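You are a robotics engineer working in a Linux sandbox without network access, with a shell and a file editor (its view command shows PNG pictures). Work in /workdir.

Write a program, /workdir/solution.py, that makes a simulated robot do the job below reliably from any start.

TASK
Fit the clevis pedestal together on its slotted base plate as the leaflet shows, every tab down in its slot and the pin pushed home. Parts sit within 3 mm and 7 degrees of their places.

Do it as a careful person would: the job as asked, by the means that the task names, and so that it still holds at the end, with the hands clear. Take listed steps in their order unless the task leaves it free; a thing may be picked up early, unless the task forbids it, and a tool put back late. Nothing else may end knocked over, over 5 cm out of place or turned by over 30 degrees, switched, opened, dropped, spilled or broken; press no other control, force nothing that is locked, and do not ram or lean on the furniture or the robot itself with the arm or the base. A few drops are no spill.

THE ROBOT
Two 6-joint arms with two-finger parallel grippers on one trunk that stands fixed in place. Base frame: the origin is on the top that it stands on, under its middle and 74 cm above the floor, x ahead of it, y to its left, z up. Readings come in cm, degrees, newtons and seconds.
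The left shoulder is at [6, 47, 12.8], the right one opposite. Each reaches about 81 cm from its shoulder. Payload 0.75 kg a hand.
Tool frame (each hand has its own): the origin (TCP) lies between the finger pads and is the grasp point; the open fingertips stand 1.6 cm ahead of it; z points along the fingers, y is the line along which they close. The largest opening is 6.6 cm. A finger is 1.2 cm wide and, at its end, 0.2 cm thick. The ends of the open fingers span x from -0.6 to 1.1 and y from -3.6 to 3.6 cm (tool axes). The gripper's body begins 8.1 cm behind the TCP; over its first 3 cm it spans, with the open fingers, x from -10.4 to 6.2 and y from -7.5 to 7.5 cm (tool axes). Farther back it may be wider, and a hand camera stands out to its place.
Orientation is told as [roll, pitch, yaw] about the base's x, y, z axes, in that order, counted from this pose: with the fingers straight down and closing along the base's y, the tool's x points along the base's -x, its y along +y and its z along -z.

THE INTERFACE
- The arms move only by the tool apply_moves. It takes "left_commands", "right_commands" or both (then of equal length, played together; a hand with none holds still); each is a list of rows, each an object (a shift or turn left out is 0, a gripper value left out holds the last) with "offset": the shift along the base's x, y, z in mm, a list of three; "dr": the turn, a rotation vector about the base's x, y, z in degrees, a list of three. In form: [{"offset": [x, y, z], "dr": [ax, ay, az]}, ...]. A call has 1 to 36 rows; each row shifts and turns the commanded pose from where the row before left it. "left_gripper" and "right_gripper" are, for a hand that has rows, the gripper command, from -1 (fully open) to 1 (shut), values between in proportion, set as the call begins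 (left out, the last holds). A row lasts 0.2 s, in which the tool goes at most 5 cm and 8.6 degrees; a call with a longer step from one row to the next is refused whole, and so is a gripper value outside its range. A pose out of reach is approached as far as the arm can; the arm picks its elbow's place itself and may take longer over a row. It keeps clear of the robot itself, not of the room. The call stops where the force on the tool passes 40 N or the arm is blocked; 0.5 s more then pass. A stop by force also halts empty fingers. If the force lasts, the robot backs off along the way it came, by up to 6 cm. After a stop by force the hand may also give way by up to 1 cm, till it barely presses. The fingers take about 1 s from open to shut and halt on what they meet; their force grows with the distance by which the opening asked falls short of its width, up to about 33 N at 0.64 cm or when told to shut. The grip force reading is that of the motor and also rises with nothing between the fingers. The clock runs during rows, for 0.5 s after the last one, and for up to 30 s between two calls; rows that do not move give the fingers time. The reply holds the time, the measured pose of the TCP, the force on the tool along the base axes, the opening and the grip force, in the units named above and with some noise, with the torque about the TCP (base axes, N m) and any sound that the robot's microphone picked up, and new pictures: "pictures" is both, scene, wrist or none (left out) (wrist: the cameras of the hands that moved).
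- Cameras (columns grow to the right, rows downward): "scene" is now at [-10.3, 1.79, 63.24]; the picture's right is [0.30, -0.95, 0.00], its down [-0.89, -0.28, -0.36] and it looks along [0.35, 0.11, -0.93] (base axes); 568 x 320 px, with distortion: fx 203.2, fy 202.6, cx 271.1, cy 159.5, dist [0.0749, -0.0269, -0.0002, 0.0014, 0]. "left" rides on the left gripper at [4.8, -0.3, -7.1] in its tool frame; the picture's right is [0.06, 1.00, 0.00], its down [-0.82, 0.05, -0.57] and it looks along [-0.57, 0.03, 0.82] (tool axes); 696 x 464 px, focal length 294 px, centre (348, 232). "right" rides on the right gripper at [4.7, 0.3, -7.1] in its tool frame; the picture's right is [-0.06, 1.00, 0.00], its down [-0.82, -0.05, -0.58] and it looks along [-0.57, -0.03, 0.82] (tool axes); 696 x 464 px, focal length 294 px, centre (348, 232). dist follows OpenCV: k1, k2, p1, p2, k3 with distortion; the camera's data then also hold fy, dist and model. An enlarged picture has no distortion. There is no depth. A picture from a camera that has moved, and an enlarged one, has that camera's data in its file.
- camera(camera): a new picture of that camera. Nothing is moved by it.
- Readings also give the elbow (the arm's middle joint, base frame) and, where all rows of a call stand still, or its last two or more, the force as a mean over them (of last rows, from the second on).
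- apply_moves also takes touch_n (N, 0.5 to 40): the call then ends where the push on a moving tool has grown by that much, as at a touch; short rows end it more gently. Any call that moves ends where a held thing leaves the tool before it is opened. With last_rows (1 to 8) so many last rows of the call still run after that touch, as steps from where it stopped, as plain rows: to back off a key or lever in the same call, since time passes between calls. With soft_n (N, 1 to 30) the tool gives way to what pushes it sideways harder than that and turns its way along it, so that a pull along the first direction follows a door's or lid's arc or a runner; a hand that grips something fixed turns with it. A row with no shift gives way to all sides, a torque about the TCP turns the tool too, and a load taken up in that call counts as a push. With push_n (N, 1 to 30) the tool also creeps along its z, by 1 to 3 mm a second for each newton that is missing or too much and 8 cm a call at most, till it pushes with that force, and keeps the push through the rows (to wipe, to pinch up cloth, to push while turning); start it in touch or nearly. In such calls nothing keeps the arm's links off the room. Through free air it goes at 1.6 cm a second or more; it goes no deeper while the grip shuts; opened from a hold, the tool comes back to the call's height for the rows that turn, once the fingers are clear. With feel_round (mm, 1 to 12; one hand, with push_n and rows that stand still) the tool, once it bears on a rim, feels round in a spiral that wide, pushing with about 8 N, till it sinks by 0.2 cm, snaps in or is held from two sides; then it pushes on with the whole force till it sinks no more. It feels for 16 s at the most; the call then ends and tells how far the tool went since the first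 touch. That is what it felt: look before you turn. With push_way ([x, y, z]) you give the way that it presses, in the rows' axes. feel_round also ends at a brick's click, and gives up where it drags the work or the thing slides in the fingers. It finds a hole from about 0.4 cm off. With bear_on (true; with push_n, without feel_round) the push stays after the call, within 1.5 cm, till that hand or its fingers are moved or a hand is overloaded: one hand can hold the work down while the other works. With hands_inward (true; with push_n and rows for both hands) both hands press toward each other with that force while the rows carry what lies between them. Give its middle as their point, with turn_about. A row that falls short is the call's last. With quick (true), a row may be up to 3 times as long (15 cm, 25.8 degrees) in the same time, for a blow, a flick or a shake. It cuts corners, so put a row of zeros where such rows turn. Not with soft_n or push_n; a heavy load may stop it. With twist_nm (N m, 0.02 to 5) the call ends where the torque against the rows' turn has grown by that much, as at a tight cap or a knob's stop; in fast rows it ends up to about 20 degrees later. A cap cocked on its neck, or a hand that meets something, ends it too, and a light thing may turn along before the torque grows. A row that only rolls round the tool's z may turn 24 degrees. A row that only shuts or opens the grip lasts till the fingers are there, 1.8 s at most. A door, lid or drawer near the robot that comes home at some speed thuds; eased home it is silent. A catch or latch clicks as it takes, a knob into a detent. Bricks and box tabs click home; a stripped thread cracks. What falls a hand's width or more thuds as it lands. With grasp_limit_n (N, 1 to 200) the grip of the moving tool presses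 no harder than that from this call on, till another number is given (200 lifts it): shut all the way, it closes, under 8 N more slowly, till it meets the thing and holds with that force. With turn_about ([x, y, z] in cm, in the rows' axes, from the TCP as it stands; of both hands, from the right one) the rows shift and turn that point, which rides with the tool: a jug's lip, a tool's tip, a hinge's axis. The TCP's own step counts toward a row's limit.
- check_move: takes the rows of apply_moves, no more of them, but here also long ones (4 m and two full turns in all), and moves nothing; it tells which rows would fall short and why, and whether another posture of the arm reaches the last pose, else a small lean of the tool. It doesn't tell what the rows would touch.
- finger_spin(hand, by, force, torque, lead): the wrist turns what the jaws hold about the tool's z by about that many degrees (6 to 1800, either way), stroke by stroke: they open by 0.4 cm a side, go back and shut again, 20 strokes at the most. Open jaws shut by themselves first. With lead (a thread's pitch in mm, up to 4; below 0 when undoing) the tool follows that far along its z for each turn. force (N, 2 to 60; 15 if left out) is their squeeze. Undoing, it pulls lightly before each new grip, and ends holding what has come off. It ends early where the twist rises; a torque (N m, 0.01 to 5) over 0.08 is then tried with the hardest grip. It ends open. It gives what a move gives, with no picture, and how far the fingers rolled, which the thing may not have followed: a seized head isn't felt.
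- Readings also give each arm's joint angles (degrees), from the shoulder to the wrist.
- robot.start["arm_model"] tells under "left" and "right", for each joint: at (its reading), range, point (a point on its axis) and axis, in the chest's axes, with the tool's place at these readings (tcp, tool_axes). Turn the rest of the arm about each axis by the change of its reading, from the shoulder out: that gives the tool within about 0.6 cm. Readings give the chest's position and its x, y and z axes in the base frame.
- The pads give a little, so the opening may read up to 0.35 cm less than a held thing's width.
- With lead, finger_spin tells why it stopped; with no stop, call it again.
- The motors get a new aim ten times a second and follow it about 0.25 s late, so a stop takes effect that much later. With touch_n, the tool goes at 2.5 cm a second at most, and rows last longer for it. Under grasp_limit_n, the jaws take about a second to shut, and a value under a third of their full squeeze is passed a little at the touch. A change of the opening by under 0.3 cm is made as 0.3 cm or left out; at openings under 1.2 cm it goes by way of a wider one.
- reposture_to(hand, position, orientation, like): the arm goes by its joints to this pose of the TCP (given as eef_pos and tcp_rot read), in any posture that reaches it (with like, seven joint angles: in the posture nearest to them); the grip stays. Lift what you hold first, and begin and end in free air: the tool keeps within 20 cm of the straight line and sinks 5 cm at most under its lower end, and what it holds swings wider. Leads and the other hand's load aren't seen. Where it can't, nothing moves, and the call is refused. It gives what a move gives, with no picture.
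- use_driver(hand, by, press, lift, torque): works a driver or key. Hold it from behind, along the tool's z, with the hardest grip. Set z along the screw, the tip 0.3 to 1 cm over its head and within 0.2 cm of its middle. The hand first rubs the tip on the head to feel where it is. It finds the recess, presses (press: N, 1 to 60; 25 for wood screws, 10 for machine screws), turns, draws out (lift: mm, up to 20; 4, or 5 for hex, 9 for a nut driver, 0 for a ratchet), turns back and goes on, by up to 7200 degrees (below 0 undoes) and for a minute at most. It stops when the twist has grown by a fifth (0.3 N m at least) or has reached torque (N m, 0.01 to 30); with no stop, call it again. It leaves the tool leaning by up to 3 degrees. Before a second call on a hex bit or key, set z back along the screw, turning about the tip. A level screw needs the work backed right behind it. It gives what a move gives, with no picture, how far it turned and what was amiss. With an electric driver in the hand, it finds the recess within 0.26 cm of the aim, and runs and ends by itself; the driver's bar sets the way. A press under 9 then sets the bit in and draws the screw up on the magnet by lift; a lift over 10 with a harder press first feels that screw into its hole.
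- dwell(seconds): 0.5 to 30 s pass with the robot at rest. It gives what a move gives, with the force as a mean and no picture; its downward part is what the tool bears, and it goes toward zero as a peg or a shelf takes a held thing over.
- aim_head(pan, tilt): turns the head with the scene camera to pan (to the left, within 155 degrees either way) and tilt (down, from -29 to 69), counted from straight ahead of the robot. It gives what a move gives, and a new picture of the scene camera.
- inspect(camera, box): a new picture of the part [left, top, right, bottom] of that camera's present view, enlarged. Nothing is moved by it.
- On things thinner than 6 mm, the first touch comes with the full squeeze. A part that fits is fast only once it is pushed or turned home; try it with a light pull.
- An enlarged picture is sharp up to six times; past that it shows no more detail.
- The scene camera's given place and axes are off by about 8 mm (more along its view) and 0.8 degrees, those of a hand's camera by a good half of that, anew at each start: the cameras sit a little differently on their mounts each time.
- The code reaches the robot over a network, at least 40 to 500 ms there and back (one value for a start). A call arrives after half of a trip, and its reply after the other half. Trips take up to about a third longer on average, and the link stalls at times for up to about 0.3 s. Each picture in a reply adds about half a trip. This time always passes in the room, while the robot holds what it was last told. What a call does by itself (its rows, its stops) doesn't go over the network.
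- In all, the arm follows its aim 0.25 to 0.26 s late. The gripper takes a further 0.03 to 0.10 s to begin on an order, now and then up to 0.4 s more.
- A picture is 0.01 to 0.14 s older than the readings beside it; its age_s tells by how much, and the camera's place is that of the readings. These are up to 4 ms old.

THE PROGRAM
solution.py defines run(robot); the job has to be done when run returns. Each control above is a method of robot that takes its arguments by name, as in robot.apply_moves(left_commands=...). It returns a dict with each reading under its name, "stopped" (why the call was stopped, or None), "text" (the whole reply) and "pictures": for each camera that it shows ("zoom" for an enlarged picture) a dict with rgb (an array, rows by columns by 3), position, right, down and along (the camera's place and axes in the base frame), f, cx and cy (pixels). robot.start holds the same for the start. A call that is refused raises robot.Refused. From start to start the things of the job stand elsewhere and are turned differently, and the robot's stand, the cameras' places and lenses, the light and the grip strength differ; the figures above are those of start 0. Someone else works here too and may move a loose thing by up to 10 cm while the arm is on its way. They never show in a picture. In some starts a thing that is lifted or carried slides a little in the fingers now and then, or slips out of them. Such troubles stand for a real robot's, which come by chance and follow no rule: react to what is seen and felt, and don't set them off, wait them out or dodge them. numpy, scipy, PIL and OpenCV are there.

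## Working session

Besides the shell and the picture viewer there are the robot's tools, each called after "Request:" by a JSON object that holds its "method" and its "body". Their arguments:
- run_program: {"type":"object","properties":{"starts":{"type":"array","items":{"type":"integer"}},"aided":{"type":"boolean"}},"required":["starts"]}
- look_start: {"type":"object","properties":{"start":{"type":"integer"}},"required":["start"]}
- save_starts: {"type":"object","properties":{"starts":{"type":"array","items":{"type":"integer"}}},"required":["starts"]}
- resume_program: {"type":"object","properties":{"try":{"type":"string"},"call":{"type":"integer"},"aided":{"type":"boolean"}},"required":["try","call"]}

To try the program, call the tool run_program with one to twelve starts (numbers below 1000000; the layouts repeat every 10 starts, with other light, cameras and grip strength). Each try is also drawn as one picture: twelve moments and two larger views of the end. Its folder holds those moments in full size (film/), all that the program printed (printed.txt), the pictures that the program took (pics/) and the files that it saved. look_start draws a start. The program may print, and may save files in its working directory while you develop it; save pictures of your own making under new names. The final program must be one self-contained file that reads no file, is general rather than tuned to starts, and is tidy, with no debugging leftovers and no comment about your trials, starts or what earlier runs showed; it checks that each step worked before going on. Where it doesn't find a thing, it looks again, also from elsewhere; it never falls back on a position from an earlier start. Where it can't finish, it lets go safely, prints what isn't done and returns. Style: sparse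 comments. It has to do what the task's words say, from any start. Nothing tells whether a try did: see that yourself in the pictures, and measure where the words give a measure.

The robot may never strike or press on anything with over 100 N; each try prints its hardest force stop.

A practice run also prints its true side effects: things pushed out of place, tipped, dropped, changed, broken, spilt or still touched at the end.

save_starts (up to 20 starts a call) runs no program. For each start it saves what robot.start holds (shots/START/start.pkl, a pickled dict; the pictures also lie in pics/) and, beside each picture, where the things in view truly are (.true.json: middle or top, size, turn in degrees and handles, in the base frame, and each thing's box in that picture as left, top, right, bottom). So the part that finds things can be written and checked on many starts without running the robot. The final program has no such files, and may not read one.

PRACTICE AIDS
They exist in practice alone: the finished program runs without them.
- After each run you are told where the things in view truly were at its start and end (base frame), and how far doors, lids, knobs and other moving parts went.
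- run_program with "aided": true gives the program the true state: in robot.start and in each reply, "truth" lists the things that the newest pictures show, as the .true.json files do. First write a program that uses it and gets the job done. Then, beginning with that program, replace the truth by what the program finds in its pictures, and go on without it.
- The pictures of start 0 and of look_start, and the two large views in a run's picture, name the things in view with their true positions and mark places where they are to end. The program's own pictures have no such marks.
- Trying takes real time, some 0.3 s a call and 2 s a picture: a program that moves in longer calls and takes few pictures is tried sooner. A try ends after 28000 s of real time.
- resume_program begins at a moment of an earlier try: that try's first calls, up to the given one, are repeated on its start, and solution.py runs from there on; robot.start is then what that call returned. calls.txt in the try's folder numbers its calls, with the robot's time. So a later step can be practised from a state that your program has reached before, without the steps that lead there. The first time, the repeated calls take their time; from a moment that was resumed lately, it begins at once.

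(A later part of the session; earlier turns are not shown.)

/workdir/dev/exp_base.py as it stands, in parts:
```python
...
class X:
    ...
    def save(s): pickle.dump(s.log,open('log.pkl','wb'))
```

View /workdir/runs/038_start120/film.png

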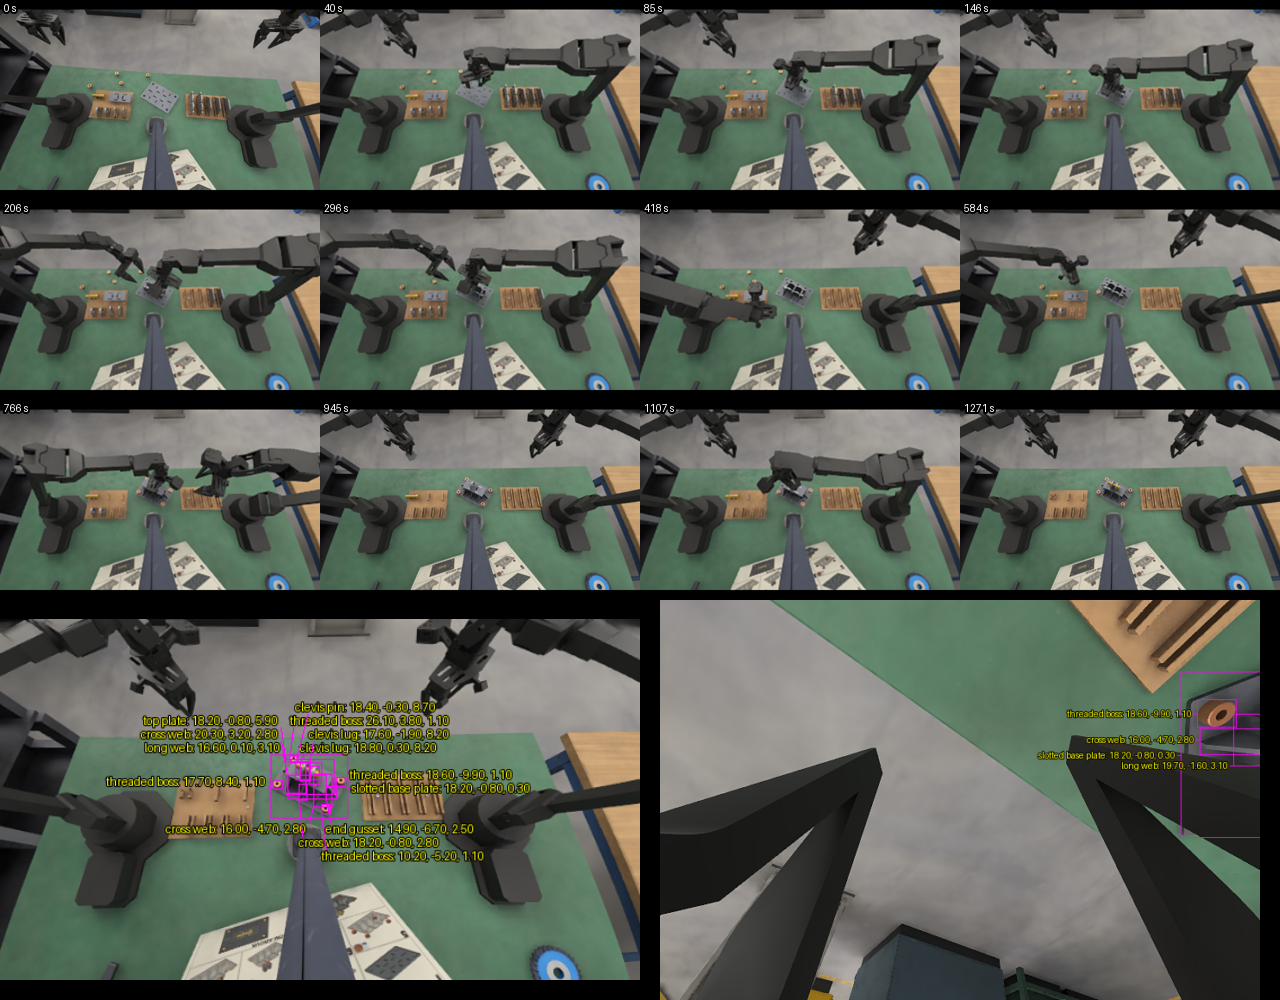

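```bash
cd /workdir; ls runs/038_start120 runs/038_start120/film; ls runs/038_start120/pics | tail -12; cat runs/038_start120/printed.txt
```

```text
runs/038_start120:
calls.txt
film
film.png
pics
printed.txt
solution.py

runs/038_start120/film:
00_0s.png
01_40s.png
02_85s.png
03_146s.png
04_206s.png
05_296s.png
06_418s.png
07_584s.png
08_766s.png
09_945s.png
10_1107s.png
11_1271s.png
797_right.json
797_right.png
798_zoom.json
798_zoom.png
800_right.json
800_right.png
801_zoom.json
801_zoom.png
804_right.json
804_right.png
805_zoom.json
805_zoom.png
Setback: the clevis lug did not stay in its seat
The pedestal is fitted together.
```

```bash
cd /workdir; ls runs/038_start120/pics/*.png | tail -60 | xargs -n1 basename | tr '\n' ' '; python - <<'E'
from PIL import Image
import glob
f=sorted(glob.glob('runs/038_start120/pics/*.png'))
L=[x for x in f if 'left' in x][-4:]; R=[x for x in f if 'right' in x][-30::10]; Z=[x for x in f if 'zoom' in x][-2:]
s=L+R+Z
W=Image.new('RGB',(696*3,464*3))
for i,x in enumerate(s): W.paste(Image.open(x).resize((696,464)),(696*(i%3),464*(i//3)))
W.save('/tmp/m.jpg'); print(s)
E
```

```text
652_zoom.png 654_zoom.png 669_right.png 670_zoom.png 682_right.png 683_zoom.png 698_zoom.png 700_zoom.png 711_left.png 712_zoom.png 720_left.png 721_zoom.png 723_left.png 724_zoom.png 726_left.png 727_zoom.png 729_left.png 730_zoom.png 732_left.png 733_zoom.png 735_left.png 736_zoom.png 738_left.png 739_zoom.png 741_left.png 742_zoom.png 744_left.png 745_zoom.png 747_left.png 748_zoom.png 750_left.png 751_zoom.png 753_left.png 754_zoom.png 756_left.png 757_zoom.png 759_left.png 760_zoom.png 762_left.png 763_zoom.png 765_left.png 766_zoom.png 768_left.png 769_zoom.png 773_left.png 774_zoom.png 779_right.png 780_zoom.png 788_right.png 789_zoom.png 791_right.png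 792_zoom.png 794_right.png 795_zoom.png 797_right.png 798_zoom.png 800_right.png 801_zoom.png 804_right.png 805_zoom.png ['runs/038_start120/pics/762_left.png', 'runs/038_start120/pics/765_left.png', 'runs/038_start120/pics/768_left.png', 'runs/038_start120/pics/773_left.png', 'runs/038_start120/pics/000_right.png', 'runs/038_start120/pics/151_right.png', 'runs/038_start120/pics/779_right.png', 'runs/038_start120/pics/801_zoom.png', 'runs/038_start120/pics/805_zoom.png']
```

View /tmp/m.jpg

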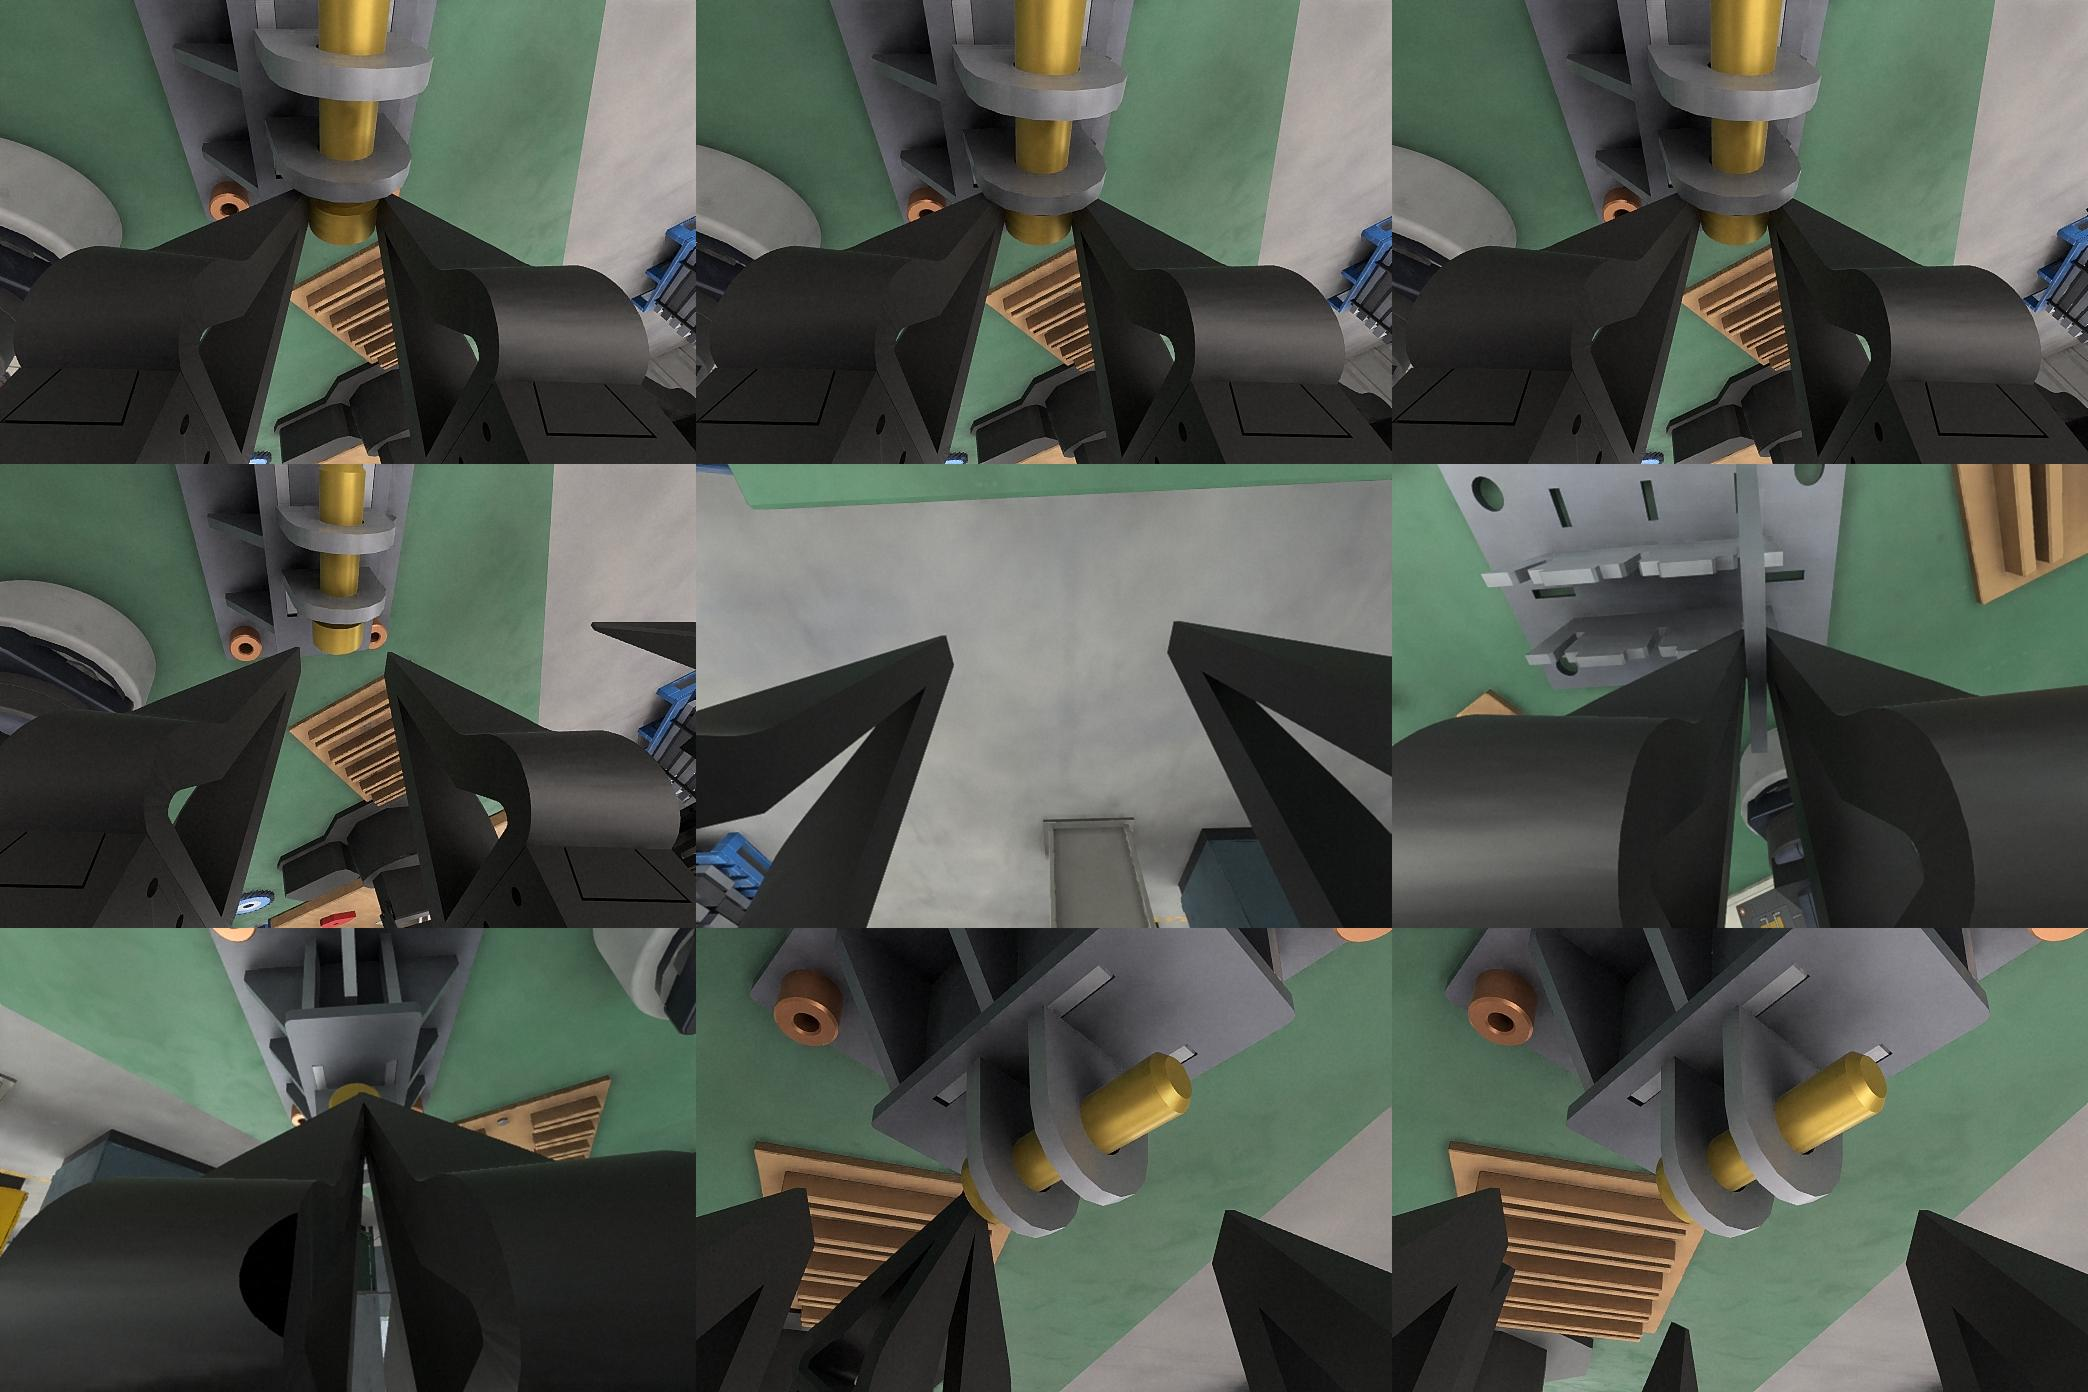

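```bash
cd /workdir; cp solution.py final_038.py; cp -r src /tmp/src_038; cat src/e_arm.py src/g_bench.py
```

```text
# ---------------------------------------------------------------- the arms

DOWN = np.diag([-1.0, 1, -1])
JOINTS = [0, 1, 3, 4, 5, 6]
STIFFNESS = np.array([57, 160, 175, 52, 120, 8]) * 1000.0
# By how much each joint sags, and by how much more it trails for friction.
LAG = np.array([[0, -0.95, -0.55, 0, 0, 0], [0.3, 0.6, 0.45, 0.12, 0.14, 0.28]]).T * DEG
LAG_RANGE = np.c_[np.full(6, 2 * DEG), 0.6 * LAG[:, 1]]


class Trouble(Exception):
    pass


class Link:
    """The robot and its newest readings."""

    def __init__(self, robot):
        self.robot, self.readings = robot, robot.start

    def call(self, control, **arguments):
        try:
            reply = getattr(self.robot, control)(**arguments)
        except self.robot.Refused as refusal:
            raise Trouble(f'{control} was refused: {refusal}')
        count(control, reply)  #D
        if 'left_eef_pos' in reply:
            self.readings = reply
        return reply


class Chain:
    """An arm's kinematics."""

    def __init__(self, model, chest):
        self.rest, self.limits = (np.array(model[key])[JOINTS] * DEG for key in ('at', 'range'))
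        self.axes, self.points = unit(np.array(model['axis'])[JOINTS]), np.array(model['point'])[JOINTS] * 10 + chest
        self.tool = pose(np.array(model['tcp']) * 10 + chest,
                         Rotation.from_matrix(np.array(model['tool_axes']).T).as_matrix())
        self.shoulder, elbow, wrist = self.points[[1, 2, 4]]
        self.wrist = carry(inv(self.tool), wrist)
        self.span = norm(elbow - self.shoulder) + norm(wrist - elbow)

    def frames(self, q):
        """The tool's pose, and each joint's axis and a point on it."""
        R, t, axes, points = np.eye(3), np.zeros(3), np.empty((6, 3)), np.empty((6, 3))
        for k, angle in enumerate(q - self.rest):
            axes[k], points[k] = R @ self.axes[k], R @ self.points[k] + t
            R = R @ rot(self.axes[k] * angle)
            t = points[k] - R @ self.points[k]
        return pose(t, R) @ self.tool, axes, points

    def forward(self, q):
        return self.frames(q)[0]

    def twists(self, q, pivot):
        _, axes, points = self.frames(q)
        return np.vstack([np.cross(axes, pivot - points).T, axes.T])

    def inverse(self, T, q):
        for _ in range(40):
            now, axes, points = self.frames(q)
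            J = np.vstack([np.cross(axes, now[:3, 3] - points).T / 300, axes.T])
            step = np.linalg.solve(J.T @ J + 1e-7 * np.eye(6), J.T @ (gap(T, now) / [300, 300, 300, 1, 1, 1]))
            size = np.abs(step).max()
            q = q + step * min(1, 0.5 / (size + 1e-12))
            if size < 1e-5:
                break
        return q

    def forearm(self, T):
        """A frame at the wrist whose z points to the elbow."""
        ray = carry(T, self.wrist) - self.shoulder
        side = unit(np.cross(Z, ray))
        along = unit(np.cross(unit(ray), side) * max(self.span ** 2 - ray @ ray, 0) ** 0.5 - ray)
        return pose(self.shoulder + ray, np.array([np.cross(side, along), side, along]).T)

    def drawn_in(self, T):
        """The pose, moved toward the shoulder on the level if it is too far away."""
        ray = carry(T, self.wrist) - self.shoulder
        excess = norm(ray[:2]) - max((0.975 * self.span) ** 2 - ray[2] ** 2, 0) ** 0.5
        return shifted(T, -unit(ray * [1, 1, 0]) * max(excess, 0))

    def leeway(self, q):
        """How far the joints are from their limits and from a straight or twisted wrist."""
        limits = min((q - self.limits[:, 0]).min(), (self.limits[:, 1] - q).min())
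        return min(limits - 4 * DEG, q[4] - 15 * DEG, 120 * DEG - abs(q[3]))

    def posture(self, T):
        """Joint angles that reach T with room to spare, or None."""
        ray = carry(T, self.wrist) - self.shoulder
        if norm(ray) > 0.985 * self.span or norm(ray[:2]) < 110:
            return None
        q = self.inverse(T, np.array([np.arctan2(ray[1], ray[0]) * self.axes[0, 2], 0.3, 1.5, 0, 1.2, 0]))
        q = wrap(q if wrap(q[4]) > 0 else q * [1, 1, 1, 1, -1, 1] + [0, 0, 0, np.pi, 0, np.pi])
        return q if self.leeway(q) > 0 and norm(gap(T, self.forward(q))) < 0.01 else None


class Arm:
    """Moves one hand to true poses, allowing for the offsets, the sag and the friction of its joints."""

    def __init__(self, link, name):
        self.link, self.name = link, name
        start = link.robot.start
        self.chain = Chain(start['arm_model'][name], np.array(start['chest position']) * 10)
        self.side = np.sign(self.chain.shoulder[1])
        self.offsets = np.zeros(6)
        self.lose_aim()
        self.lag, self.lag_cov = LAG.copy(), np.tile(np.diag([0.3, 0.15]) ** 2 * DEG ** 2, (6, 1, 1))
        self.opening, self.load, self.hold, self.taken = WIDEST, None, None, None
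        self.shunned, self.stops = [], 0

    def reading(self, key):
        return np.array(self.link.readings[f'{self.name}_{key}'], float)

    def told(self):
        turn = Rotation.from_euler('xyz', self.reading('tcp_rot'), degrees=True).as_matrix()
        return pose(self.reading('eef_pos') * 10, turn @ DOWN)

    def joints(self, told=None):
        return self.chain.inverse(self.told() if told is None else told, self.reading('joint angles')[JOINTS] * DEG)

    @property
    def T(self):
        return self.chain.forward(self.joints() + self.offsets)

    @property
    def width(self):
        return float(self.reading('width')) * 10

    def reaches(self, T):
        return self.chain.posture(T) is not None

    def allowed(self, T, opening):
        """Whether the robot lets fingers that are so far open come this near to the arm's own foot."""
        inward = (self.chain.shoulder - T[:3, 3]) * [1, 1, 0]
        if norm(inward) > 200:
            return True
        wider = T[:3, 1] * np.sign(T[:3, 1] @ inward) * (opening - self.width) / 2
        T = self.chain.forward(self.chain.posture(T) - self.offsets)
        T = shifted(T, wider + 12 * unit(inward))
        way = [self.aim, pose(T[:3, 3] - 60 * unit(inward) + 120 * Z, T[:3, :3]), T]
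        rows = [{'offset': step[:3].tolist(), 'dr': (step[3:] / DEG).tolist()} for step in map(gap, way[1:], way)]
        return 'no clear posture' not in self.link.call('check_move', **{self.name + '_commands': rows})['text']

    def anchor(self):
        """Commands the present pose by the joints, where the commanded pose is not known exactly."""
        if self.adrift:
            aim = shifted(self.told(), 5 * Z)
            with suppress(Trouble):
                self.link.call('reposture_to', hand=self.name, position=(aim[:3, 3] / 10).tolist(),
                               orientation=self.reading('tcp_rot').tolist())
                self.aim, self.drift, self.adrift = aim, np.zeros(6), False

    def lose_aim(self):
        self.aim, self.drift, self.adrift = self.told(), np.zeros(6), True

    def send(self, aims):
        """Plays the commanded poses, one to a row; tells whether they all ran."""
        rows = []
        for aim in aims:
            step = gap(aim, self.aim)
            count = int(max(norm(step[:3]) / 48, norm(step[3:]) / (8.3 * DEG))) + 1
            rows += [{'offset': (step[:3] / count).tolist(), 'dr': (step[3:] / DEG / count).tolist()}] * count
            self.aim = aim
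        options = {self.name + '_gripper': float(np.clip(1 - 2 * self.opening / WIDEST, -1, 1))}
        for first in range(0, len(rows), 36):
            options[self.name + '_commands'] = rows[first:first + 36]
            stopped = self.link.call('apply_moves', **options)['stopped']
            if stopped or self.load and self.width < 2:
                self.lose_aim()
                self.stops += 1
                raise Trouble(stopped or f'the {self.name} hand has lost its load')

    def grip(self, opening):
        self.opening = opening
        self.send([self.aim])
        self.lag_cov[:, 0, 0] += (0.1 * DEG) ** 2

    def follow(self, path, learn):
        """Leads the joints through the path, each commanded ahead by what it is known to trail."""
        far, aims = min(norm((path[-1] - path[0])[1:5]), 0.5), []
        self.lag += (LAG - self.lag) * far
        for before, q in zip(path, path[1:]):
            self.drift = np.clip(self.drift + (q - before) / (0.02 * DEG), -1, 1)
            aims.append(self.chain.forward(q + self.lag[:, 0] + self.lag[:, 1] * self.drift))
        self.send(aims)
        self.lag_cov += np.diag([0.04 + 0.5 * far, 0.02 + 0.05 * far]) ** 2 * DEG ** 2
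        short = (path[-1] - self.joints()).clip(-DEG, DEG)
        for k in np.nonzero((np.abs(self.drift) == 1) & learn & (not self.adrift))[0]:
            h, cov = np.array([1, self.drift[k]]), self.lag_cov[k]
            gain = cov @ h / (h @ cov @ h + ((0.07 + 0.2 * far) * DEG) ** 2)
            self.lag[k] += gain * short[k]
            self.lag_cov[k] = cov - np.outer(gain, h @ cov)
        self.lag = self.lag.clip(LAG - LAG_RANGE, LAG + LAG_RANGE)

    def line(self, q, goal, speed, finish):
        """Joint angles along a straight line, with steps that begin gently and end at about finish mm."""
        q, end = q + self.offsets, self.chain.posture(goal)
        start = self.chain.forward(q)
        if end is None or norm(gap(goal, start) / [60, 60, 60, 0.3, 0.3, 0.3]) < 1:
            end = self.chain.inverse(goal, q)
        if norm(gap(goal, self.chain.forward(end))) > 0.1:
            raise Trouble(f'a pose is out of the {self.name} arm\'s reach')
        length = max(norm(gap(goal, start)[:3]), 280 * norm(gap(goal, start)[3:]), 200 * np.abs(end - q).max(), 0.01)
        left, step = [0.0], min(finish, speed)
        while left[-1] + step < length:
            left.append(left[-1] + step)
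            step = min(1.7 * step, speed, max(0.5 * (length - left[-1]), 8))
        path = []
        for part in 1 - np.array(left[::-1]) / length:
            between = q + (end - q) * part
            T = pose(start[:3, 3] + (goal - start)[:3, 3] * part, self.chain.forward(between)[:3, :3])
            path.append(self.chain.inverse(T, between) - self.offsets)
        return path

    def move(self, *goals, speed=40.0, finish=1.0, learn=True):
        path = [self.joints()]
        for k, goal in enumerate(goals, 1):
            path += self.line(path[-1], goal, speed, finish if k == len(goals) else 6.0)
        self.follow(path, learn)

    def bear(self, force, rows=1):
        """Has the fingertips push ahead with only this force from where they are."""
        q, T = self.joints(), self.T
        strain = force * T[:3, 2] @ self.chain.twists(q + self.offsets, carry(T, TIP))[:3] / STIFFNESS
        self.drift = np.zeros(6)
        self.send([self.chain.forward(q + self.lag[:, 0] + strain)] * rows)

    def feel(self, way):
        """Has the robot feel round for the opening on whose rim the load bears."""
        self.link.call('apply_moves', push_n=6, feel_round=3, push_way=way.tolist(),
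                       **{self.name + '_commands': [{'offset': [0, 0, 0]}] * 2})
        note('    feel', self.link.readings['text'].split('head pan')[1][20:].strip().replace('\n', ' '))  #D
        self.lose_aim()

    def blocked(self, goal):
        return (goal - self.T)[:3, 3] @ goal[:3, 2] > 1.8 and self.reading('wrist_force') @ goal[:3, 2] < -10

    def settle(self, goal, within):
        """Corrects until the fingertips are that near to their place, or bear on something."""
        for _ in range(3):
            off, askew = norm(carry(self.T, TIP) - carry(goal, TIP)), norm(gap(self.T, goal)[3:])
            if max(off, askew / (0.7 * DEG)) < within or self.blocked(goal):
                break
            self.move(goal, speed=3.0, finish=0.5)


# ---------------------------------------------------------------- moving about the bench

def facing(p, yaw, lean=0.0):
    """A tool pose whose camera looks along the yaw, with the fingers leaning that way; in degrees."""
    return pose(p, rot(Z * yaw * DEG) @ rot(-Y * lean * DEG) @ DOWN)


def bearing(v):
    return np.arctan2(v[1], v[0]) / DEG


def pillar(x, y, r, top):
    return Hull([(a, b, z) for a, b in circle(x, y, r, 12) for z in (0, top)])


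class Bench:
    """What stands where, and how the hands get about without touching it."""

    def __init__(self, robot):
        self.link = Link(robot)
        self.arms = [Arm(self.link, name) for name in ('left', 'right')]
        self.rig = Rig(self.link, self.arms)
        self.built = [Part(PLINTH, np.eye(4))]
        self.loose, self.boards, self.racks, self.outline = [], [], [], None
        self.lost, self.searches = [], 0
        mast = Hull(block(-22, 22, -22, 22, 100, 101) + block(-88, -44, -20, 20, 380, 381))
        feet = [pillar(*arm.chain.shoulder[:2], r, top) for arm in self.arms for r, top in ((104, 20), (58, 170))]
        self.trunk = Body(Shape(pillar(0, 0, 50, 52), Hull(block(-36, 36, -36, 36, 52, 105)), mast, *feet), np.eye(4))

    def other(self, arm):
        return self.arms[arm is self.arms[0]]

    def holder(self, part):
        return next((arm for arm in self.arms if arm.load is part), None)

    def assembly(self):
        return [Body(body.shape, self.rig.base @ body.T) for body in self.built]

    def things(self):
        return self.assembly() + self.loose + self.boards + self.racks

    def obstacles(self, *but):
        return np.vstack([body.cloud for body in self.things() + [self.trunk] if body not in but])

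    def clearings(self, *but):
        """A few places between the arms where the table is barest."""
        spots = np.array(list(product(range(60, 400, 15), range(-240, 241, 15))), float)
        inside = [cv2.pointPolygonTest(self.outline, tuple(spot), True) for spot in spots]
        bare = np.min([cKDTree(self.obstacles(*but)[:, :2]).query(spots)[0], np.array(inside) - 25,
                       np.linalg.norm(spots, axis=1) - 130], axis=0)
        merit, found = np.minimum(bare, 70) - 0.05 * np.abs(spots[:, 1]), []
        for _ in range(5):
            found.append(spots[merit.argmax()])
            merit[np.linalg.norm(spots - found[-1], axis=1) < 70] = -np.inf
        return found

    @staticmethod
    def bulk(arm, T, width=None):
        """The hand and its load as hulls."""
        load = [Body(arm.load.shape.envelope, T @ arm.hold)] if arm.load else []
        return hand(T, max(arm.width, arm.opening) if width is None else width) + load

    @staticmethod
    def room(hulls, points):
        """The hulls' distance from the points, from the table and from the leaflet behind the trunk."""
        corners = np.vstack([carry(body.T, solid.hull.points) for body in hulls for solid in body.shape.solids])
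        low, high = corners.min(0), corners.max(0)
        near = points[((points > low - 40) & (points < high + 40)).all(1)]
        return min(clearance(hulls, near), low[2], low[0] + 85, 40)

    @staticmethod
    def apart(hulls, others):
        return clearance(hulls, np.vstack([body.cloud for body in others]))

    @staticmethod
    def between(arm, start, goal):
        """The poses that the tool passes on a straight move."""
        a, b = (arm.chain.inverse(T, arm.joints()) if (q := arm.chain.posture(T)) is None else q for T in (start, goal))
        for part in np.linspace(0, 1, int(norm(gap(goal, start) * [1, 1, 1, 150, 150, 150]) / 20) + 2):
            yield pose((start + (goal - start) * part)[:3, 3], arm.chain.forward(a + (b - a) * part)[:3, :3])

    def limb(self, arm, T, width=None):
        return self.bulk(arm, T, width) + [Body(FOREARM, arm.chain.forearm(T))]

    def detour(self, arm, start, goal, points):
        """A stopover, if there is one, that spares carrying the load over high things."""
        a, b = (carry(T @ arm.hold, arm.load.shape.middle)[:2] for T in (start, goal))
        spots = (a + b) / 2 + np.array(list(product(range(-120, 121, 20), repeat=2)))
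        high, cost = cKDTree(points[points[:, 2] > 30, :2]), 0
        for end in (a, b):
            near = high.query(end + (spots - end) * np.linspace(0, 1, 20)[:, None, None])[0]
            cost = cost + np.linalg.norm(spots - end, axis=1) * (1 + 8 * (1 - near / 35).clip(0).mean(0))
        straight = list(self.between(arm, start, goal))
        for k in np.argsort(cost)[:(cost < 0.8 * cost[len(cost) // 2] - 40).sum()]:
            T = straight[int((len(straight) - 1) * norm(spots[k] - a) / (norm(spots[k] - a) + norm(spots[k] - b)))]
            T = shifted(T, np.r_[spots[k] - carry(T @ arm.hold, arm.load.shape.middle)[:2], 0])
            if (cv2.pointPolygonTest(self.outline, tuple(spots[k]), True) > 60 and arm.reaches(T)
                    and self.room(self.bulk(arm, shifted(T, 25 * Z)), points) > 14):
                return [[T]]
        return []

    def ways(self, arm, start, goal, points):
        """Ways up, across and down, the low ones first: straight, or swinging wide of the trunk and the other arm."""
        vias = [(0, via) for via in (self.detour(arm, start, goal, points) if arm.load else []) + [[]]]
        for x, y in ((150, 0), (200, 0), (260, 0), (200, 120)):
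            a, b = (shifted(T, X * max(x - T[0, 3], 0) + Y * arm.side * y) for T in (start, goal))
            vias += [(36, [pose(a[:3, 3], b[:3, :3])]), (36, [pose(b[:3, 3], a[:3, :3])]), (36, [a, b])]
        for rise, (handicap, via) in product(range(0, 230, 12), vias):
            way, height = [start], min(start[2, 3], goal[2, 3]) + rise - handicap
            for T in (start, *via, goal):
                T = arm.chain.drawn_in(shifted(T, Z * max(0, height - T[2, 3])))
                way += [T] * (min(norm(gap(T, end)) for end in (way[-1], goal)) > 0.01)
            if rise >= handicap:
                yield way + [goal]

    def route(self, arm, goal, margin):
        """The first way that is clear of the things on the table and of the other arm, or None."""
        other, start = self.other(arm), arm.T
        points, known = self.obstacles(arm.load, other.load), {}
        standing = np.vstack([body.cloud for body in self.limb(other, other.T)])

        def rooms(T):
            if T.tobytes() not in known:
                limb = self.limb(arm, T)
                known[T.tobytes()] = np.array([self.room(limb[:-1], points), self.room(limb, standing)])
            return known[T.tobytes()]

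        def clear(a, b):
            ends = [rooms(T) - 3 for T in (a, b) if T is start or T is goal]
            least = np.min([(margin, margin), *ends], axis=0)
            least[0] = min(least[0], 3) if ends and norm((a - b)[:2, 3]) < 0.5 * abs((a - b)[2, 3]) else margin
            return all((rooms(T) > least).all() for T in self.between(arm, a, b))

        def lowered(way):
            """The way let down between its ends, so that a load that slips does not fall far."""
            way = [T for a, b in zip(way, way[1:]) for T in [a] + list(self.between(arm, a, b))[3:-2:3]
                   if T is a or norm((a - b)[:2, 3]) > 90] + [goal]
            for _, k in product(range(9), range(1, len(way) - 1)):
                T = shifted(way[k], -12 * Z)
                if (carry(T @ arm.hold, arm.load.shape.cloud)[:, 2].min() > 27 and rooms(T).min() > margin + 5
                        and clear(way[k - 1], T) and clear(T, way[k + 1]) and arm.reaches(T)):
                    way[k] = T
            return way

        for way in self.ways(arm, start, goal, points) if rooms(goal)[1] > 0 else ():
            legs = sorted(zip(way, way[1:]), key=lambda leg: -norm(gap(*leg)))
            if all(rooms(T).min() > margin and arm.reaches(T) for T in way[1:-1]) and all(clear(*leg) for leg in legs):
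                return (lowered(way) if arm.load and arm.load.kind.round else way)[1:]
        return None

    def travel(self, arm, goal, finish=2.0):
        if norm(gap(goal, arm.T) / [4, 4, 4, 0.03, 0.03, 0.03]) < 1:
            return
        arm.anchor()
        other, margin = self.other(arm), 30 if arm.stops else 14
        way = self.route(arm, goal, margin)
        if way is None and not other.load and (retreat := self.route(other, self.rest(other), 8)):
            note('    retreat', other.name)  #D
            other.move(*retreat, finish=6)
            way = self.route(arm, goal, margin)
        way = way or self.route(arm, goal, 4)
        if way is None:
            arm.shunned.append(goal)
            raise Trouble(f'no clear way for the {arm.name} hand')
        note('    way', arm.name, *(T[:3, 3].round() for T in way))  #D
        arm.move(*way, speed=12 if arm.stops else 28 if arm.load else 42, finish=finish)
        arm.stops = 0

    @staticmethod
    def rest(arm):
        if arm.load:
            return shifted(arm.taken.tool, arm.taken.away)
        return facing((300, 300 * arm.side, 190), -40 * arm.side)

    def park(self, *arms):
        for arm in arms or sorted(self.arms, key=lambda arm: bool(arm.load)):
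            if norm(gap(arm.T, self.rest(arm))) > 15:
                self.travel(arm, self.rest(arm), finish=6)

    def aimed(self, arm, target, yaw, lean, distance, beyond=0.2):
        """The tool pose whose camera has the target that far ahead and a little beyond the fingertips."""
        T = facing((0, 0, 0), yaw, lean)
        return shifted(T, target - carry(self.rig.camera(arm.name, T), np.array([0, -beyond, 1]) * distance))

    def lookout(self, arm, body, poses, width):
        """A pose from which this hand sees the body well and is clear of the other arm at all those poses."""
        other, target, now = self.other(arm), body.cloud.mean(0), arm.T
        points = self.obstacles(other.load)
        busy = [piece for T in poses for piece in self.limb(other, T, width)] + [body]
        busy = thinned(np.vstack([piece.cloud for piece in busy]), 8)
        cover = self.assembly() + hand(poses[0], width) + [self.trunk] + [p for p in self.loose if p.at[2] < 60]

        def free(T, margin):
            limb = self.limb(arm, T, WIDEST)
            return self.room(limb, busy) > margin and self.room(limb[:-1], points) > margin - 5 and arm.reaches(T)

        def merit(T):
            camera, seen = self.rig.camera(arm.name, T), thinned(body.cloud, 5)
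            seen = seen[~np.any([thing.hides(camera[:3, 3], seen) for thing in cover], axis=0)]
            ray, area = carry(inv(camera), target), len(thinned(seen @ camera[:3, :2], 6))
            return (unit(ray)[2] > 0.9) * area ** 0.5 / (norm(ray) + 250 + 0.1 * norm(gap(T, now)[:3]))

        options = [(1.2 * merit(now), now)] if free(now, 15) else []
        for yaw, lean in product(bearing(target - arm.chain.shoulder) + np.arange(-60, 61, 20), (20, 32, 44)):
            for T in (self.aimed(arm, target, yaw, lean, distance) for distance in range(170, 330, 25)):
                if free(T, 25):
                    options.append((merit(T), T))
                    break
        return max(options, key=lambda option: option[0], default=(0, self.rest(arm)))[1]
```

```bash
cd /workdir; cat src/i_eyes.py; cat dev/t_dead.py; cat resume.py; cat dev/x_slip2.py
```

```text
# ---------------------------------------------------------------- keeping track of the parts

def swung(arm, angles):
    """The poses of the arm's load if it has turned by so many degrees between the fingertips."""
    return [arm.T @ motion(np.r_[0, 0, 0, Y * angle * DEG], TIP) @ arm.hold for angle in angles]


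class Scene(Bench):
    """Finds and measures the base plate and the parts."""

    def vacant(self, kind):
        return [seat for seat in kind.seats if not any(part.seat is seat for part in self.built)]

    def missing(self):
        return [kind for kind in STEPS for _ in range(len(self.vacant(kind)) - sum(p.kind is kind for p in self.loose))]

    def cover(self, *but):
        return [body for body in self.things() + [self.trunk] if body not in but]

    def find_base(self, survey):
        """Whether the base plate shows where it was, or else where something looks like it."""
        self.rig.loosen(2, 1)
        if self.rig.state[:2].any() and self.rig.register([survey.view], self.built, self.loose + [self.trunk]):
            return True
        steel = survey.grown(survey.grown(survey.hue == STEEL, 4), -22) & survey.table & ~survey.covered(self.trunk)
        state, cov = self.rig.state.copy(), self.rig.cov.copy()
        for lead in survey.leads(PLINTH, steel, np.zeros_like(steel), 5):
            self.rig.put(nearest(PLINTH, lead.T, self.rig.base))
            if self.rig.register([survey.view], self.built, [self.trunk]):
                return True
            self.rig.state[:], self.rig.cov[:] = state, cov
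        keep(self, survey)  #D
        return False

    def survey(self):
        """Looks over the table with the hands out of the way, and finds the base plate again."""
        self.park()
        for pan in (0, 25, -25):
            survey = Survey(self.rig.panorama(pan))
            if self.find_base(survey):
                return survey
        raise Trouble('the base plate is not to be seen')

    def calibrate(self, arm):
        """Learns the arm's errors from how the base plate shows in a few postures."""
        for place, yaw, lean in (((0, 50, 136), -90, 0), ((0, 10, 100), -20, 0), ((30, 70, 100), -120, 30)):
            T = facing(self.rig.base[:3, 3] + np.array(place) * [1, arm.side, 1], yaw * arm.side, lean)
            if arm.reaches(T):
                self.travel(arm, T, finish=4)
                self.rig.register([self.rig.view(arm.name)], self.built, [])
        self.park()

    def begin(self):
        for arm in self.arms:
            self.travel(arm, self.rest(arm), finish=6)
            self.rig.sight_fingers(arm)
        self.survey()
        for arm in self.arms:
            self.calibrate(arm)
        survey = self.survey()
        self.boards, self.outline = survey.boards(), survey.outline()
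        self.loose = survey.find(self.missing(), self.assembly() + [self.trunk], self.boards)
        self.racks = [Body(part.kind.rack, part.T) for part in self.loose
                      if part.kind.rack and part.T[2, 2] > 0.99 and any(over(board, part.at) for board in self.boards)]
        if any(part.kind.short and part.T[:3, 0] @ self.rig.base[:3, 0] < 0 for part in self.loose):
            self.rig.state[2] += np.pi
        snap('survey', [survey.view], self.loose + self.assembly())  #D
        keep(self, survey)  #D

    def lose(self, part):
        self.loose.remove(part)
        self.lost, self.searches = [part.middle] + self.lost, 0

    def search(self):
        """Looks for missing parts where the head sees something like them, and where they were last."""
        survey, self.searches = self.survey(), self.searches + 1
        scene = self.missing(), self.assembly() + self.loose + [self.trunk], self.boards
        hints = survey.find(*scene)
        places = [part.middle for part in hints] + self.lost + survey.stains(*scene)
        note('search', [k.name for k in self.missing()], *(p.round() for p in places))  #D
        for k, place in enumerate(places):
            if self.missing() and all(norm((place - earlier)[:2]) > 45 for earlier in places[:k]):
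                points = self.obstacles()
                ground = np.mean([0, *points[np.linalg.norm((points - place)[:, :2], axis=1) < 50, 2]])
                place = np.r_[place[:2], 0.7 * ground]
                views = self.around(place + 15 * Z)
                keep(self, survey, views, place=place)  #D
                self.hunt([survey.view] + views, place, hints)
        if not self.missing():
            self.lost = []

    def around(self, target):
        """Views of a place from several sides, taken from well above it; they differ from one time to the next."""
        views, veer = [], self.link.readings['clock'] % 30 - 15
        for arm in (arm for arm in self.arms if not arm.load):
            arm.opening = WIDEST
            for yaw in bearing(target - arm.chain.shoulder) + veer + np.array([55, -10, -75]) * arm.side:
                for T in (self.aimed(arm, target, yaw, lean, 270, 0.4) for lean in (22, 8, 36)):
                    if awkwardness(arm, T) < 5 and arm.reaches(T) and self.route(arm, T, 20):
                        self.travel(arm, T, finish=5)
                        views.append(self.rig.view(arm.name, target, 320))
                        break
            self.park()
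        return views

    def hunt(self, views, place, hints):
        """Measures the parts round a place anew, and finds missing ones there."""
        for view in views:
            found = fit([view], self.things(), [self.trunk], spread(1.5, 0.3), place, 2)
            if found.amount > 60 and found.share > 0.35:
                view.put(inv(found.move) @ view.T)
        near = [part for part in self.loose if norm(part.at - place) < 150 and not self.holder(part)]
        by_base = norm(self.rig.base[:3, 3] - place) < 160
        for part, T in self.audit(views, self.built[1:] * by_base + near):
            part.T = part.T if T is None else T
        for kind in self.missing():
            if part := Hunt(views, self.cover()).find(kind, place, hints):
                snap('hunt', views[1:4], [part], self.cover())  #D
                part.stray = True
                self.loose.append(part)
                for seat in self.vacant(kind):
                    if part.seat is None and self.entered(kind, inv(self.rig.base) @ part.T, seat):
                        self.lodge(part, seat)
        for part, T in self.audit(views, near):
            if T is None:
                note('  GONE', part.kind.name, part.at)  #D
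                self.lose(part)
        if by_base:
            self.review(self.rig.register(views, self.built, self.loose + [self.trunk]))

    def spot(self, arm, part, guesses, S, earlier=()):
        """Measures a part with this hand's camera; gives its pose and the views."""
        cover = self.cover(part)
        views = [*earlier, self.rig.view(arm.name, part.middle, 70 + 2.6 * part.shape.radius)]
        body = Body(part.shape, self.measure(views, part, guesses, S, part.middle, cover)[0])
        found = fit(views[-1:], [body], cover, spread(0.7, 0.3), body.middle, 2)
        body.T = found.move @ body.T
        note('  spot %.2f %.0f' % (found.share, found.amount), gap(body.T, part.T) / [1, 1, 1, DEG, DEG, DEG], found.z[:3] * .7)  #D
        snap('spot', views, [body], cover)  #D
        if found.share < 0.48:
            if not self.holder(part):
                self.lose(part)
            raise Trouble(f'the {part.kind.name} is not where it was')
        return body.T, views

    def views(self, body, arm):
        """Both hands' pictures of a body near the base plate, their cameras put right by that plate."""
        self.rig.loosen(0.7, 0.4)
        views = [self.rig.view(arm.name), self.rig.view(self.other(arm).name, body.middle, 160 + body.shape.radius)]
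        views = self.rig.register(views, self.built, self.loose + [self.trunk])
        if not views:
            raise Trouble('the base plate is not where it was')
        return views

    def measure(self, views, part, guesses, S, pivot, cover):
        """The part's pose near one of the guesses, and the fit there."""
        tried = [(fit(views, [Body(part.shape, T)], cover, S, pivot), T) for T in guesses]
        found, T = max(tried, key=lambda option: option[0].amount * option[0].share)
        T = found.move @ T
        found = fit(views, [Body(part.shape, T)], cover, spread(0.6, 0.9), pivot, 0)
        return found.move @ T, found

    def look(self, arm):
        """Measures how the part lies in the hand; gives the views."""
        part = arm.load
        part.T = arm.T @ arm.hold
        views = self.views(part, arm)
        tool, cover = arm.T, self.cover(part)
        for mm, angles in ((4, [0]), (7, range(-60, 61, 12))):
            S = spread((mm, 1.5, mm), (2, 6, 2), tool)
            T, found = self.measure(views, part, swung(arm, angles), S, carry(tool, TIP), cover)
            if min(found.shares, default=0) > 0.6:
                break
        note('  look', np.array(found.shares), '%.0f' % found.amount, gap(inv(tool) @ T @ inv(arm.hold), np.eye(4)) / [1, 1, 1, DEG, DEG, DEG], 'base', self.rig.state[:3] / [1, 1, DEG])  #D
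        snap('look', views, [Body(part.shape, T)] + self.assembly())  #D
        if found.share < 0.45:
            raise Trouble(f'the {part.kind.name} is not to be seen in the hand')
        part.T = nearest(part.kind, T, part.T)
        arm.hold = inv(tool) @ part.T
        return views

    def audit(self, views, parts):
        """The parts that the views show enough of, each with its pose there, or None if it is gone."""
        cover, seen = self.cover(), []
        for part in parts:
            body = cover[(self.built + self.loose).index(part)]
            others = [thing for thing in cover if thing is not body]
            found = fit(views, [body], others, spread(0.4, 0.8), tries=0)
            T = found.move @ body.T
            if found.extent < (45 if part.home else 15):
                continue
            doubted = not part.home or part.kind.short
            if doubted or found.share < 0.7:
                S = spread(1 + 1.5 * abs(part.kind.out), (4, 4, 2), self.rig.base)
                starts = [body.T] if part.seat is None else [body.T, self.rig.base @ part.seat]
                moved, better = self.measure(views, part, starts, S, body.at, others)
                if not doubted and (misfit(part.kind, moved, T) > 3 or found.share < 0.5): note('    audit', part.kind.name, '%.2f %.0f -> %.2f %.0f' % (found.share, found.amount, better.share, better.amount), gap(moved, T) / [1, 1, 1, DEG, DEG, DEG])  #D
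                if doubted or better.share > max(found.share + 0.15, 0.55):
                    T, found = moved, better
            seen.append((part, part.T @ inv(body.T) @ T if found.share > 0.42 else None))
        return seen

    @staticmethod
    def entered(kind, T, seat):
        out = (T - seat)[:3, 3] @ kind.out
        off, askew = deviation(kind, T, shifted(seat, kind.out * out))
        return off < 4.5 and askew < 11 * DEG and -5 < out < np.median(kind.gates) - 1.5

    def lodge(self, part, seat):
        """Counts a loose part as built, though not as home until that is seen."""
        self.loose.remove(part)
        self.built.append(part)
        part.T = nearest(part.kind, inv(self.rig.base) @ part.T, seat)
        part.seat, part.home, part.presses = seat, False, 0

    def dislodge(self, part):
        self.built.remove(part)
        self.loose.append(part)
        part.T, part.seat, part.stray = self.rig.base @ part.T, None, True

    def review(self, views):
        """Sees which of the built parts are home; one that was home has to be seen amiss twice to count as out."""
        gone = None
        for part, T in self.audit(views, self.built[1:]):
            if T is None or not part.home or deviation(part.kind, T, part.seat)[0] > 1.2:  #D
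                note('  review', part.kind.name, part.home, T is not None and gap(T, part.seat) / [1, 1, 1, DEG, DEG, DEG])  #D
            limits = (2.2, 5 * DEG) if part.home or part.presses > 2 else (1.3, 3 * DEG)
            if T is not None and np.less(deviation(part.kind, T, part.seat), limits).all():
                part.T, part.home = motion(gap(T, part.seat) / 2, part.seat[:3, 3]) @ part.seat, True
            elif part.home:
                note('  DOUBT', part.kind.name)  #D
                part.home = False
            elif T is None:
                note('  UNSEATED and gone', part.kind.name)  #D
                self.dislodge(gone := part)
                self.lose(part)
            else:
                part.T = T
                if not self.entered(part.kind, T, part.seat):
                    note('  UNSEATED', part.kind.name)  #D
                    self.dislodge(part)
        snap('review', views[-2:], self.assembly()[::-1])  #D
        if gone:
            raise Trouble(f'the {gone.kind.name} did not stay in its seat')


import time; t0=time.time()
exec(open('/workdir/dev/lib.py').read())
print('load',time.time()-t0,[(k.name,len(k.grips)) for k in STEPS])
for run,clock in (('030_start42',1275),('030_start45',625),('030_start47',480)):
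    job=jobat(run,clock)
    for part in [p for p in job.loose if p.stray]:
        t0=time.time()
        try:
            pl = Planner(job, part); holds, seated = pl.holds()
            print(run, part.kind.name, part.tries, part.T[2, :3], 'cost %.1f' % pl.cost, seated, 'away', holds[0].away, 't %.1f' % (time.time() - t0))
            for h in holds: print('     ', describe(h), 'w', h.width, h.slack)
        except Trouble as t: print(run, part.kind.name, part.tries, part.T[2,:3], t, 't %.1f' % (time.time() - t0))
"""resume.py RUNDIR CLOCK [extra file]: builds a solution that goes on from the saved job nearest before that clock."""
import glob,sys,base64,subprocess
d,clock=sys.argv[1],float(sys.argv[2])
f=max(f for f in glob.glob(f'/workdir/runs/{d}/job_*.z') if float(f.split('_')[-2])<=clock)
n=int(f.split('_')[-1][:-2])
extra=open(sys.argv[3]).read() if len(sys.argv)>3 else ''
open('/tmp/_res.py','w').write(f'''
_Job, _run = Job, run
def run(robot):
    global Job
    job = load_job(base64.b64decode({base64.b64encode(open(f,'rb').read())!r}), robot)
    job.link.readings = dict(job.link.readings, **robot.start); _D['n'] = {n}
    _Job.begin = lambda self: None
    _Job.__new__ = lambda cls, r: job
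    _Job.__init__ = lambda self, r: None
    _run(robot)
'''+extra)
subprocess.run(['python','/workdir/build.py','/tmp/_res.py']); print(f,'call',n)
# deliberate releases in mid-carry, to practise the recovery
_run, _follow, _pick = run, Arm.follow, Job.pick
_S = {}
def pick(self, hold, part):
    _S['left'] = None
    _pick(self, hold, part)
    name = part.kind.name
    if not part.stray and part.tries == 1 and _S['rng'].random() < _S['p'].get(name, 0):
        _S['left'] = int(_S['rng'].integers(5, 14))
def follow(self, path, learn):
    if not self.load or _S.get('left') is None: return _follow(self, path, learn)
    n = _S['left']
    if n >= len(path) - 1:
        _S['left'] = max(n - len(path) + 1, 0)
        if _S['left'] < 8: _S['left'] = 0
        return _follow(self, path, learn)
    _S['left'] = None
    if n: _follow(self, path[:n + 1], learn)
    self.opening = min(self.width + 12, WIDEST)
    _follow(self, path[n:n + 4], False)
    note('DROP', self.load.kind.name, (self.T @ self.hold)[:3, 3])
    self.grip(0)
    self.lose_aim()
    raise Trouble('released')
def run(robot):
    key = [round(float(v), 2) for v in robot.start['pictures']['scene']['position']]
    _S['rng'] = np.random.default_rng(int(abs(sum(key)) * 1e4) + SEED)
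    _S['p'] = {} if str(key) in PLAIN else CHANCE
    _D['cap'] = CAP
    Job.pick, Arm.follow = pick, follow
    try: _run(robot)
    except RuntimeError as e: print(e)
```

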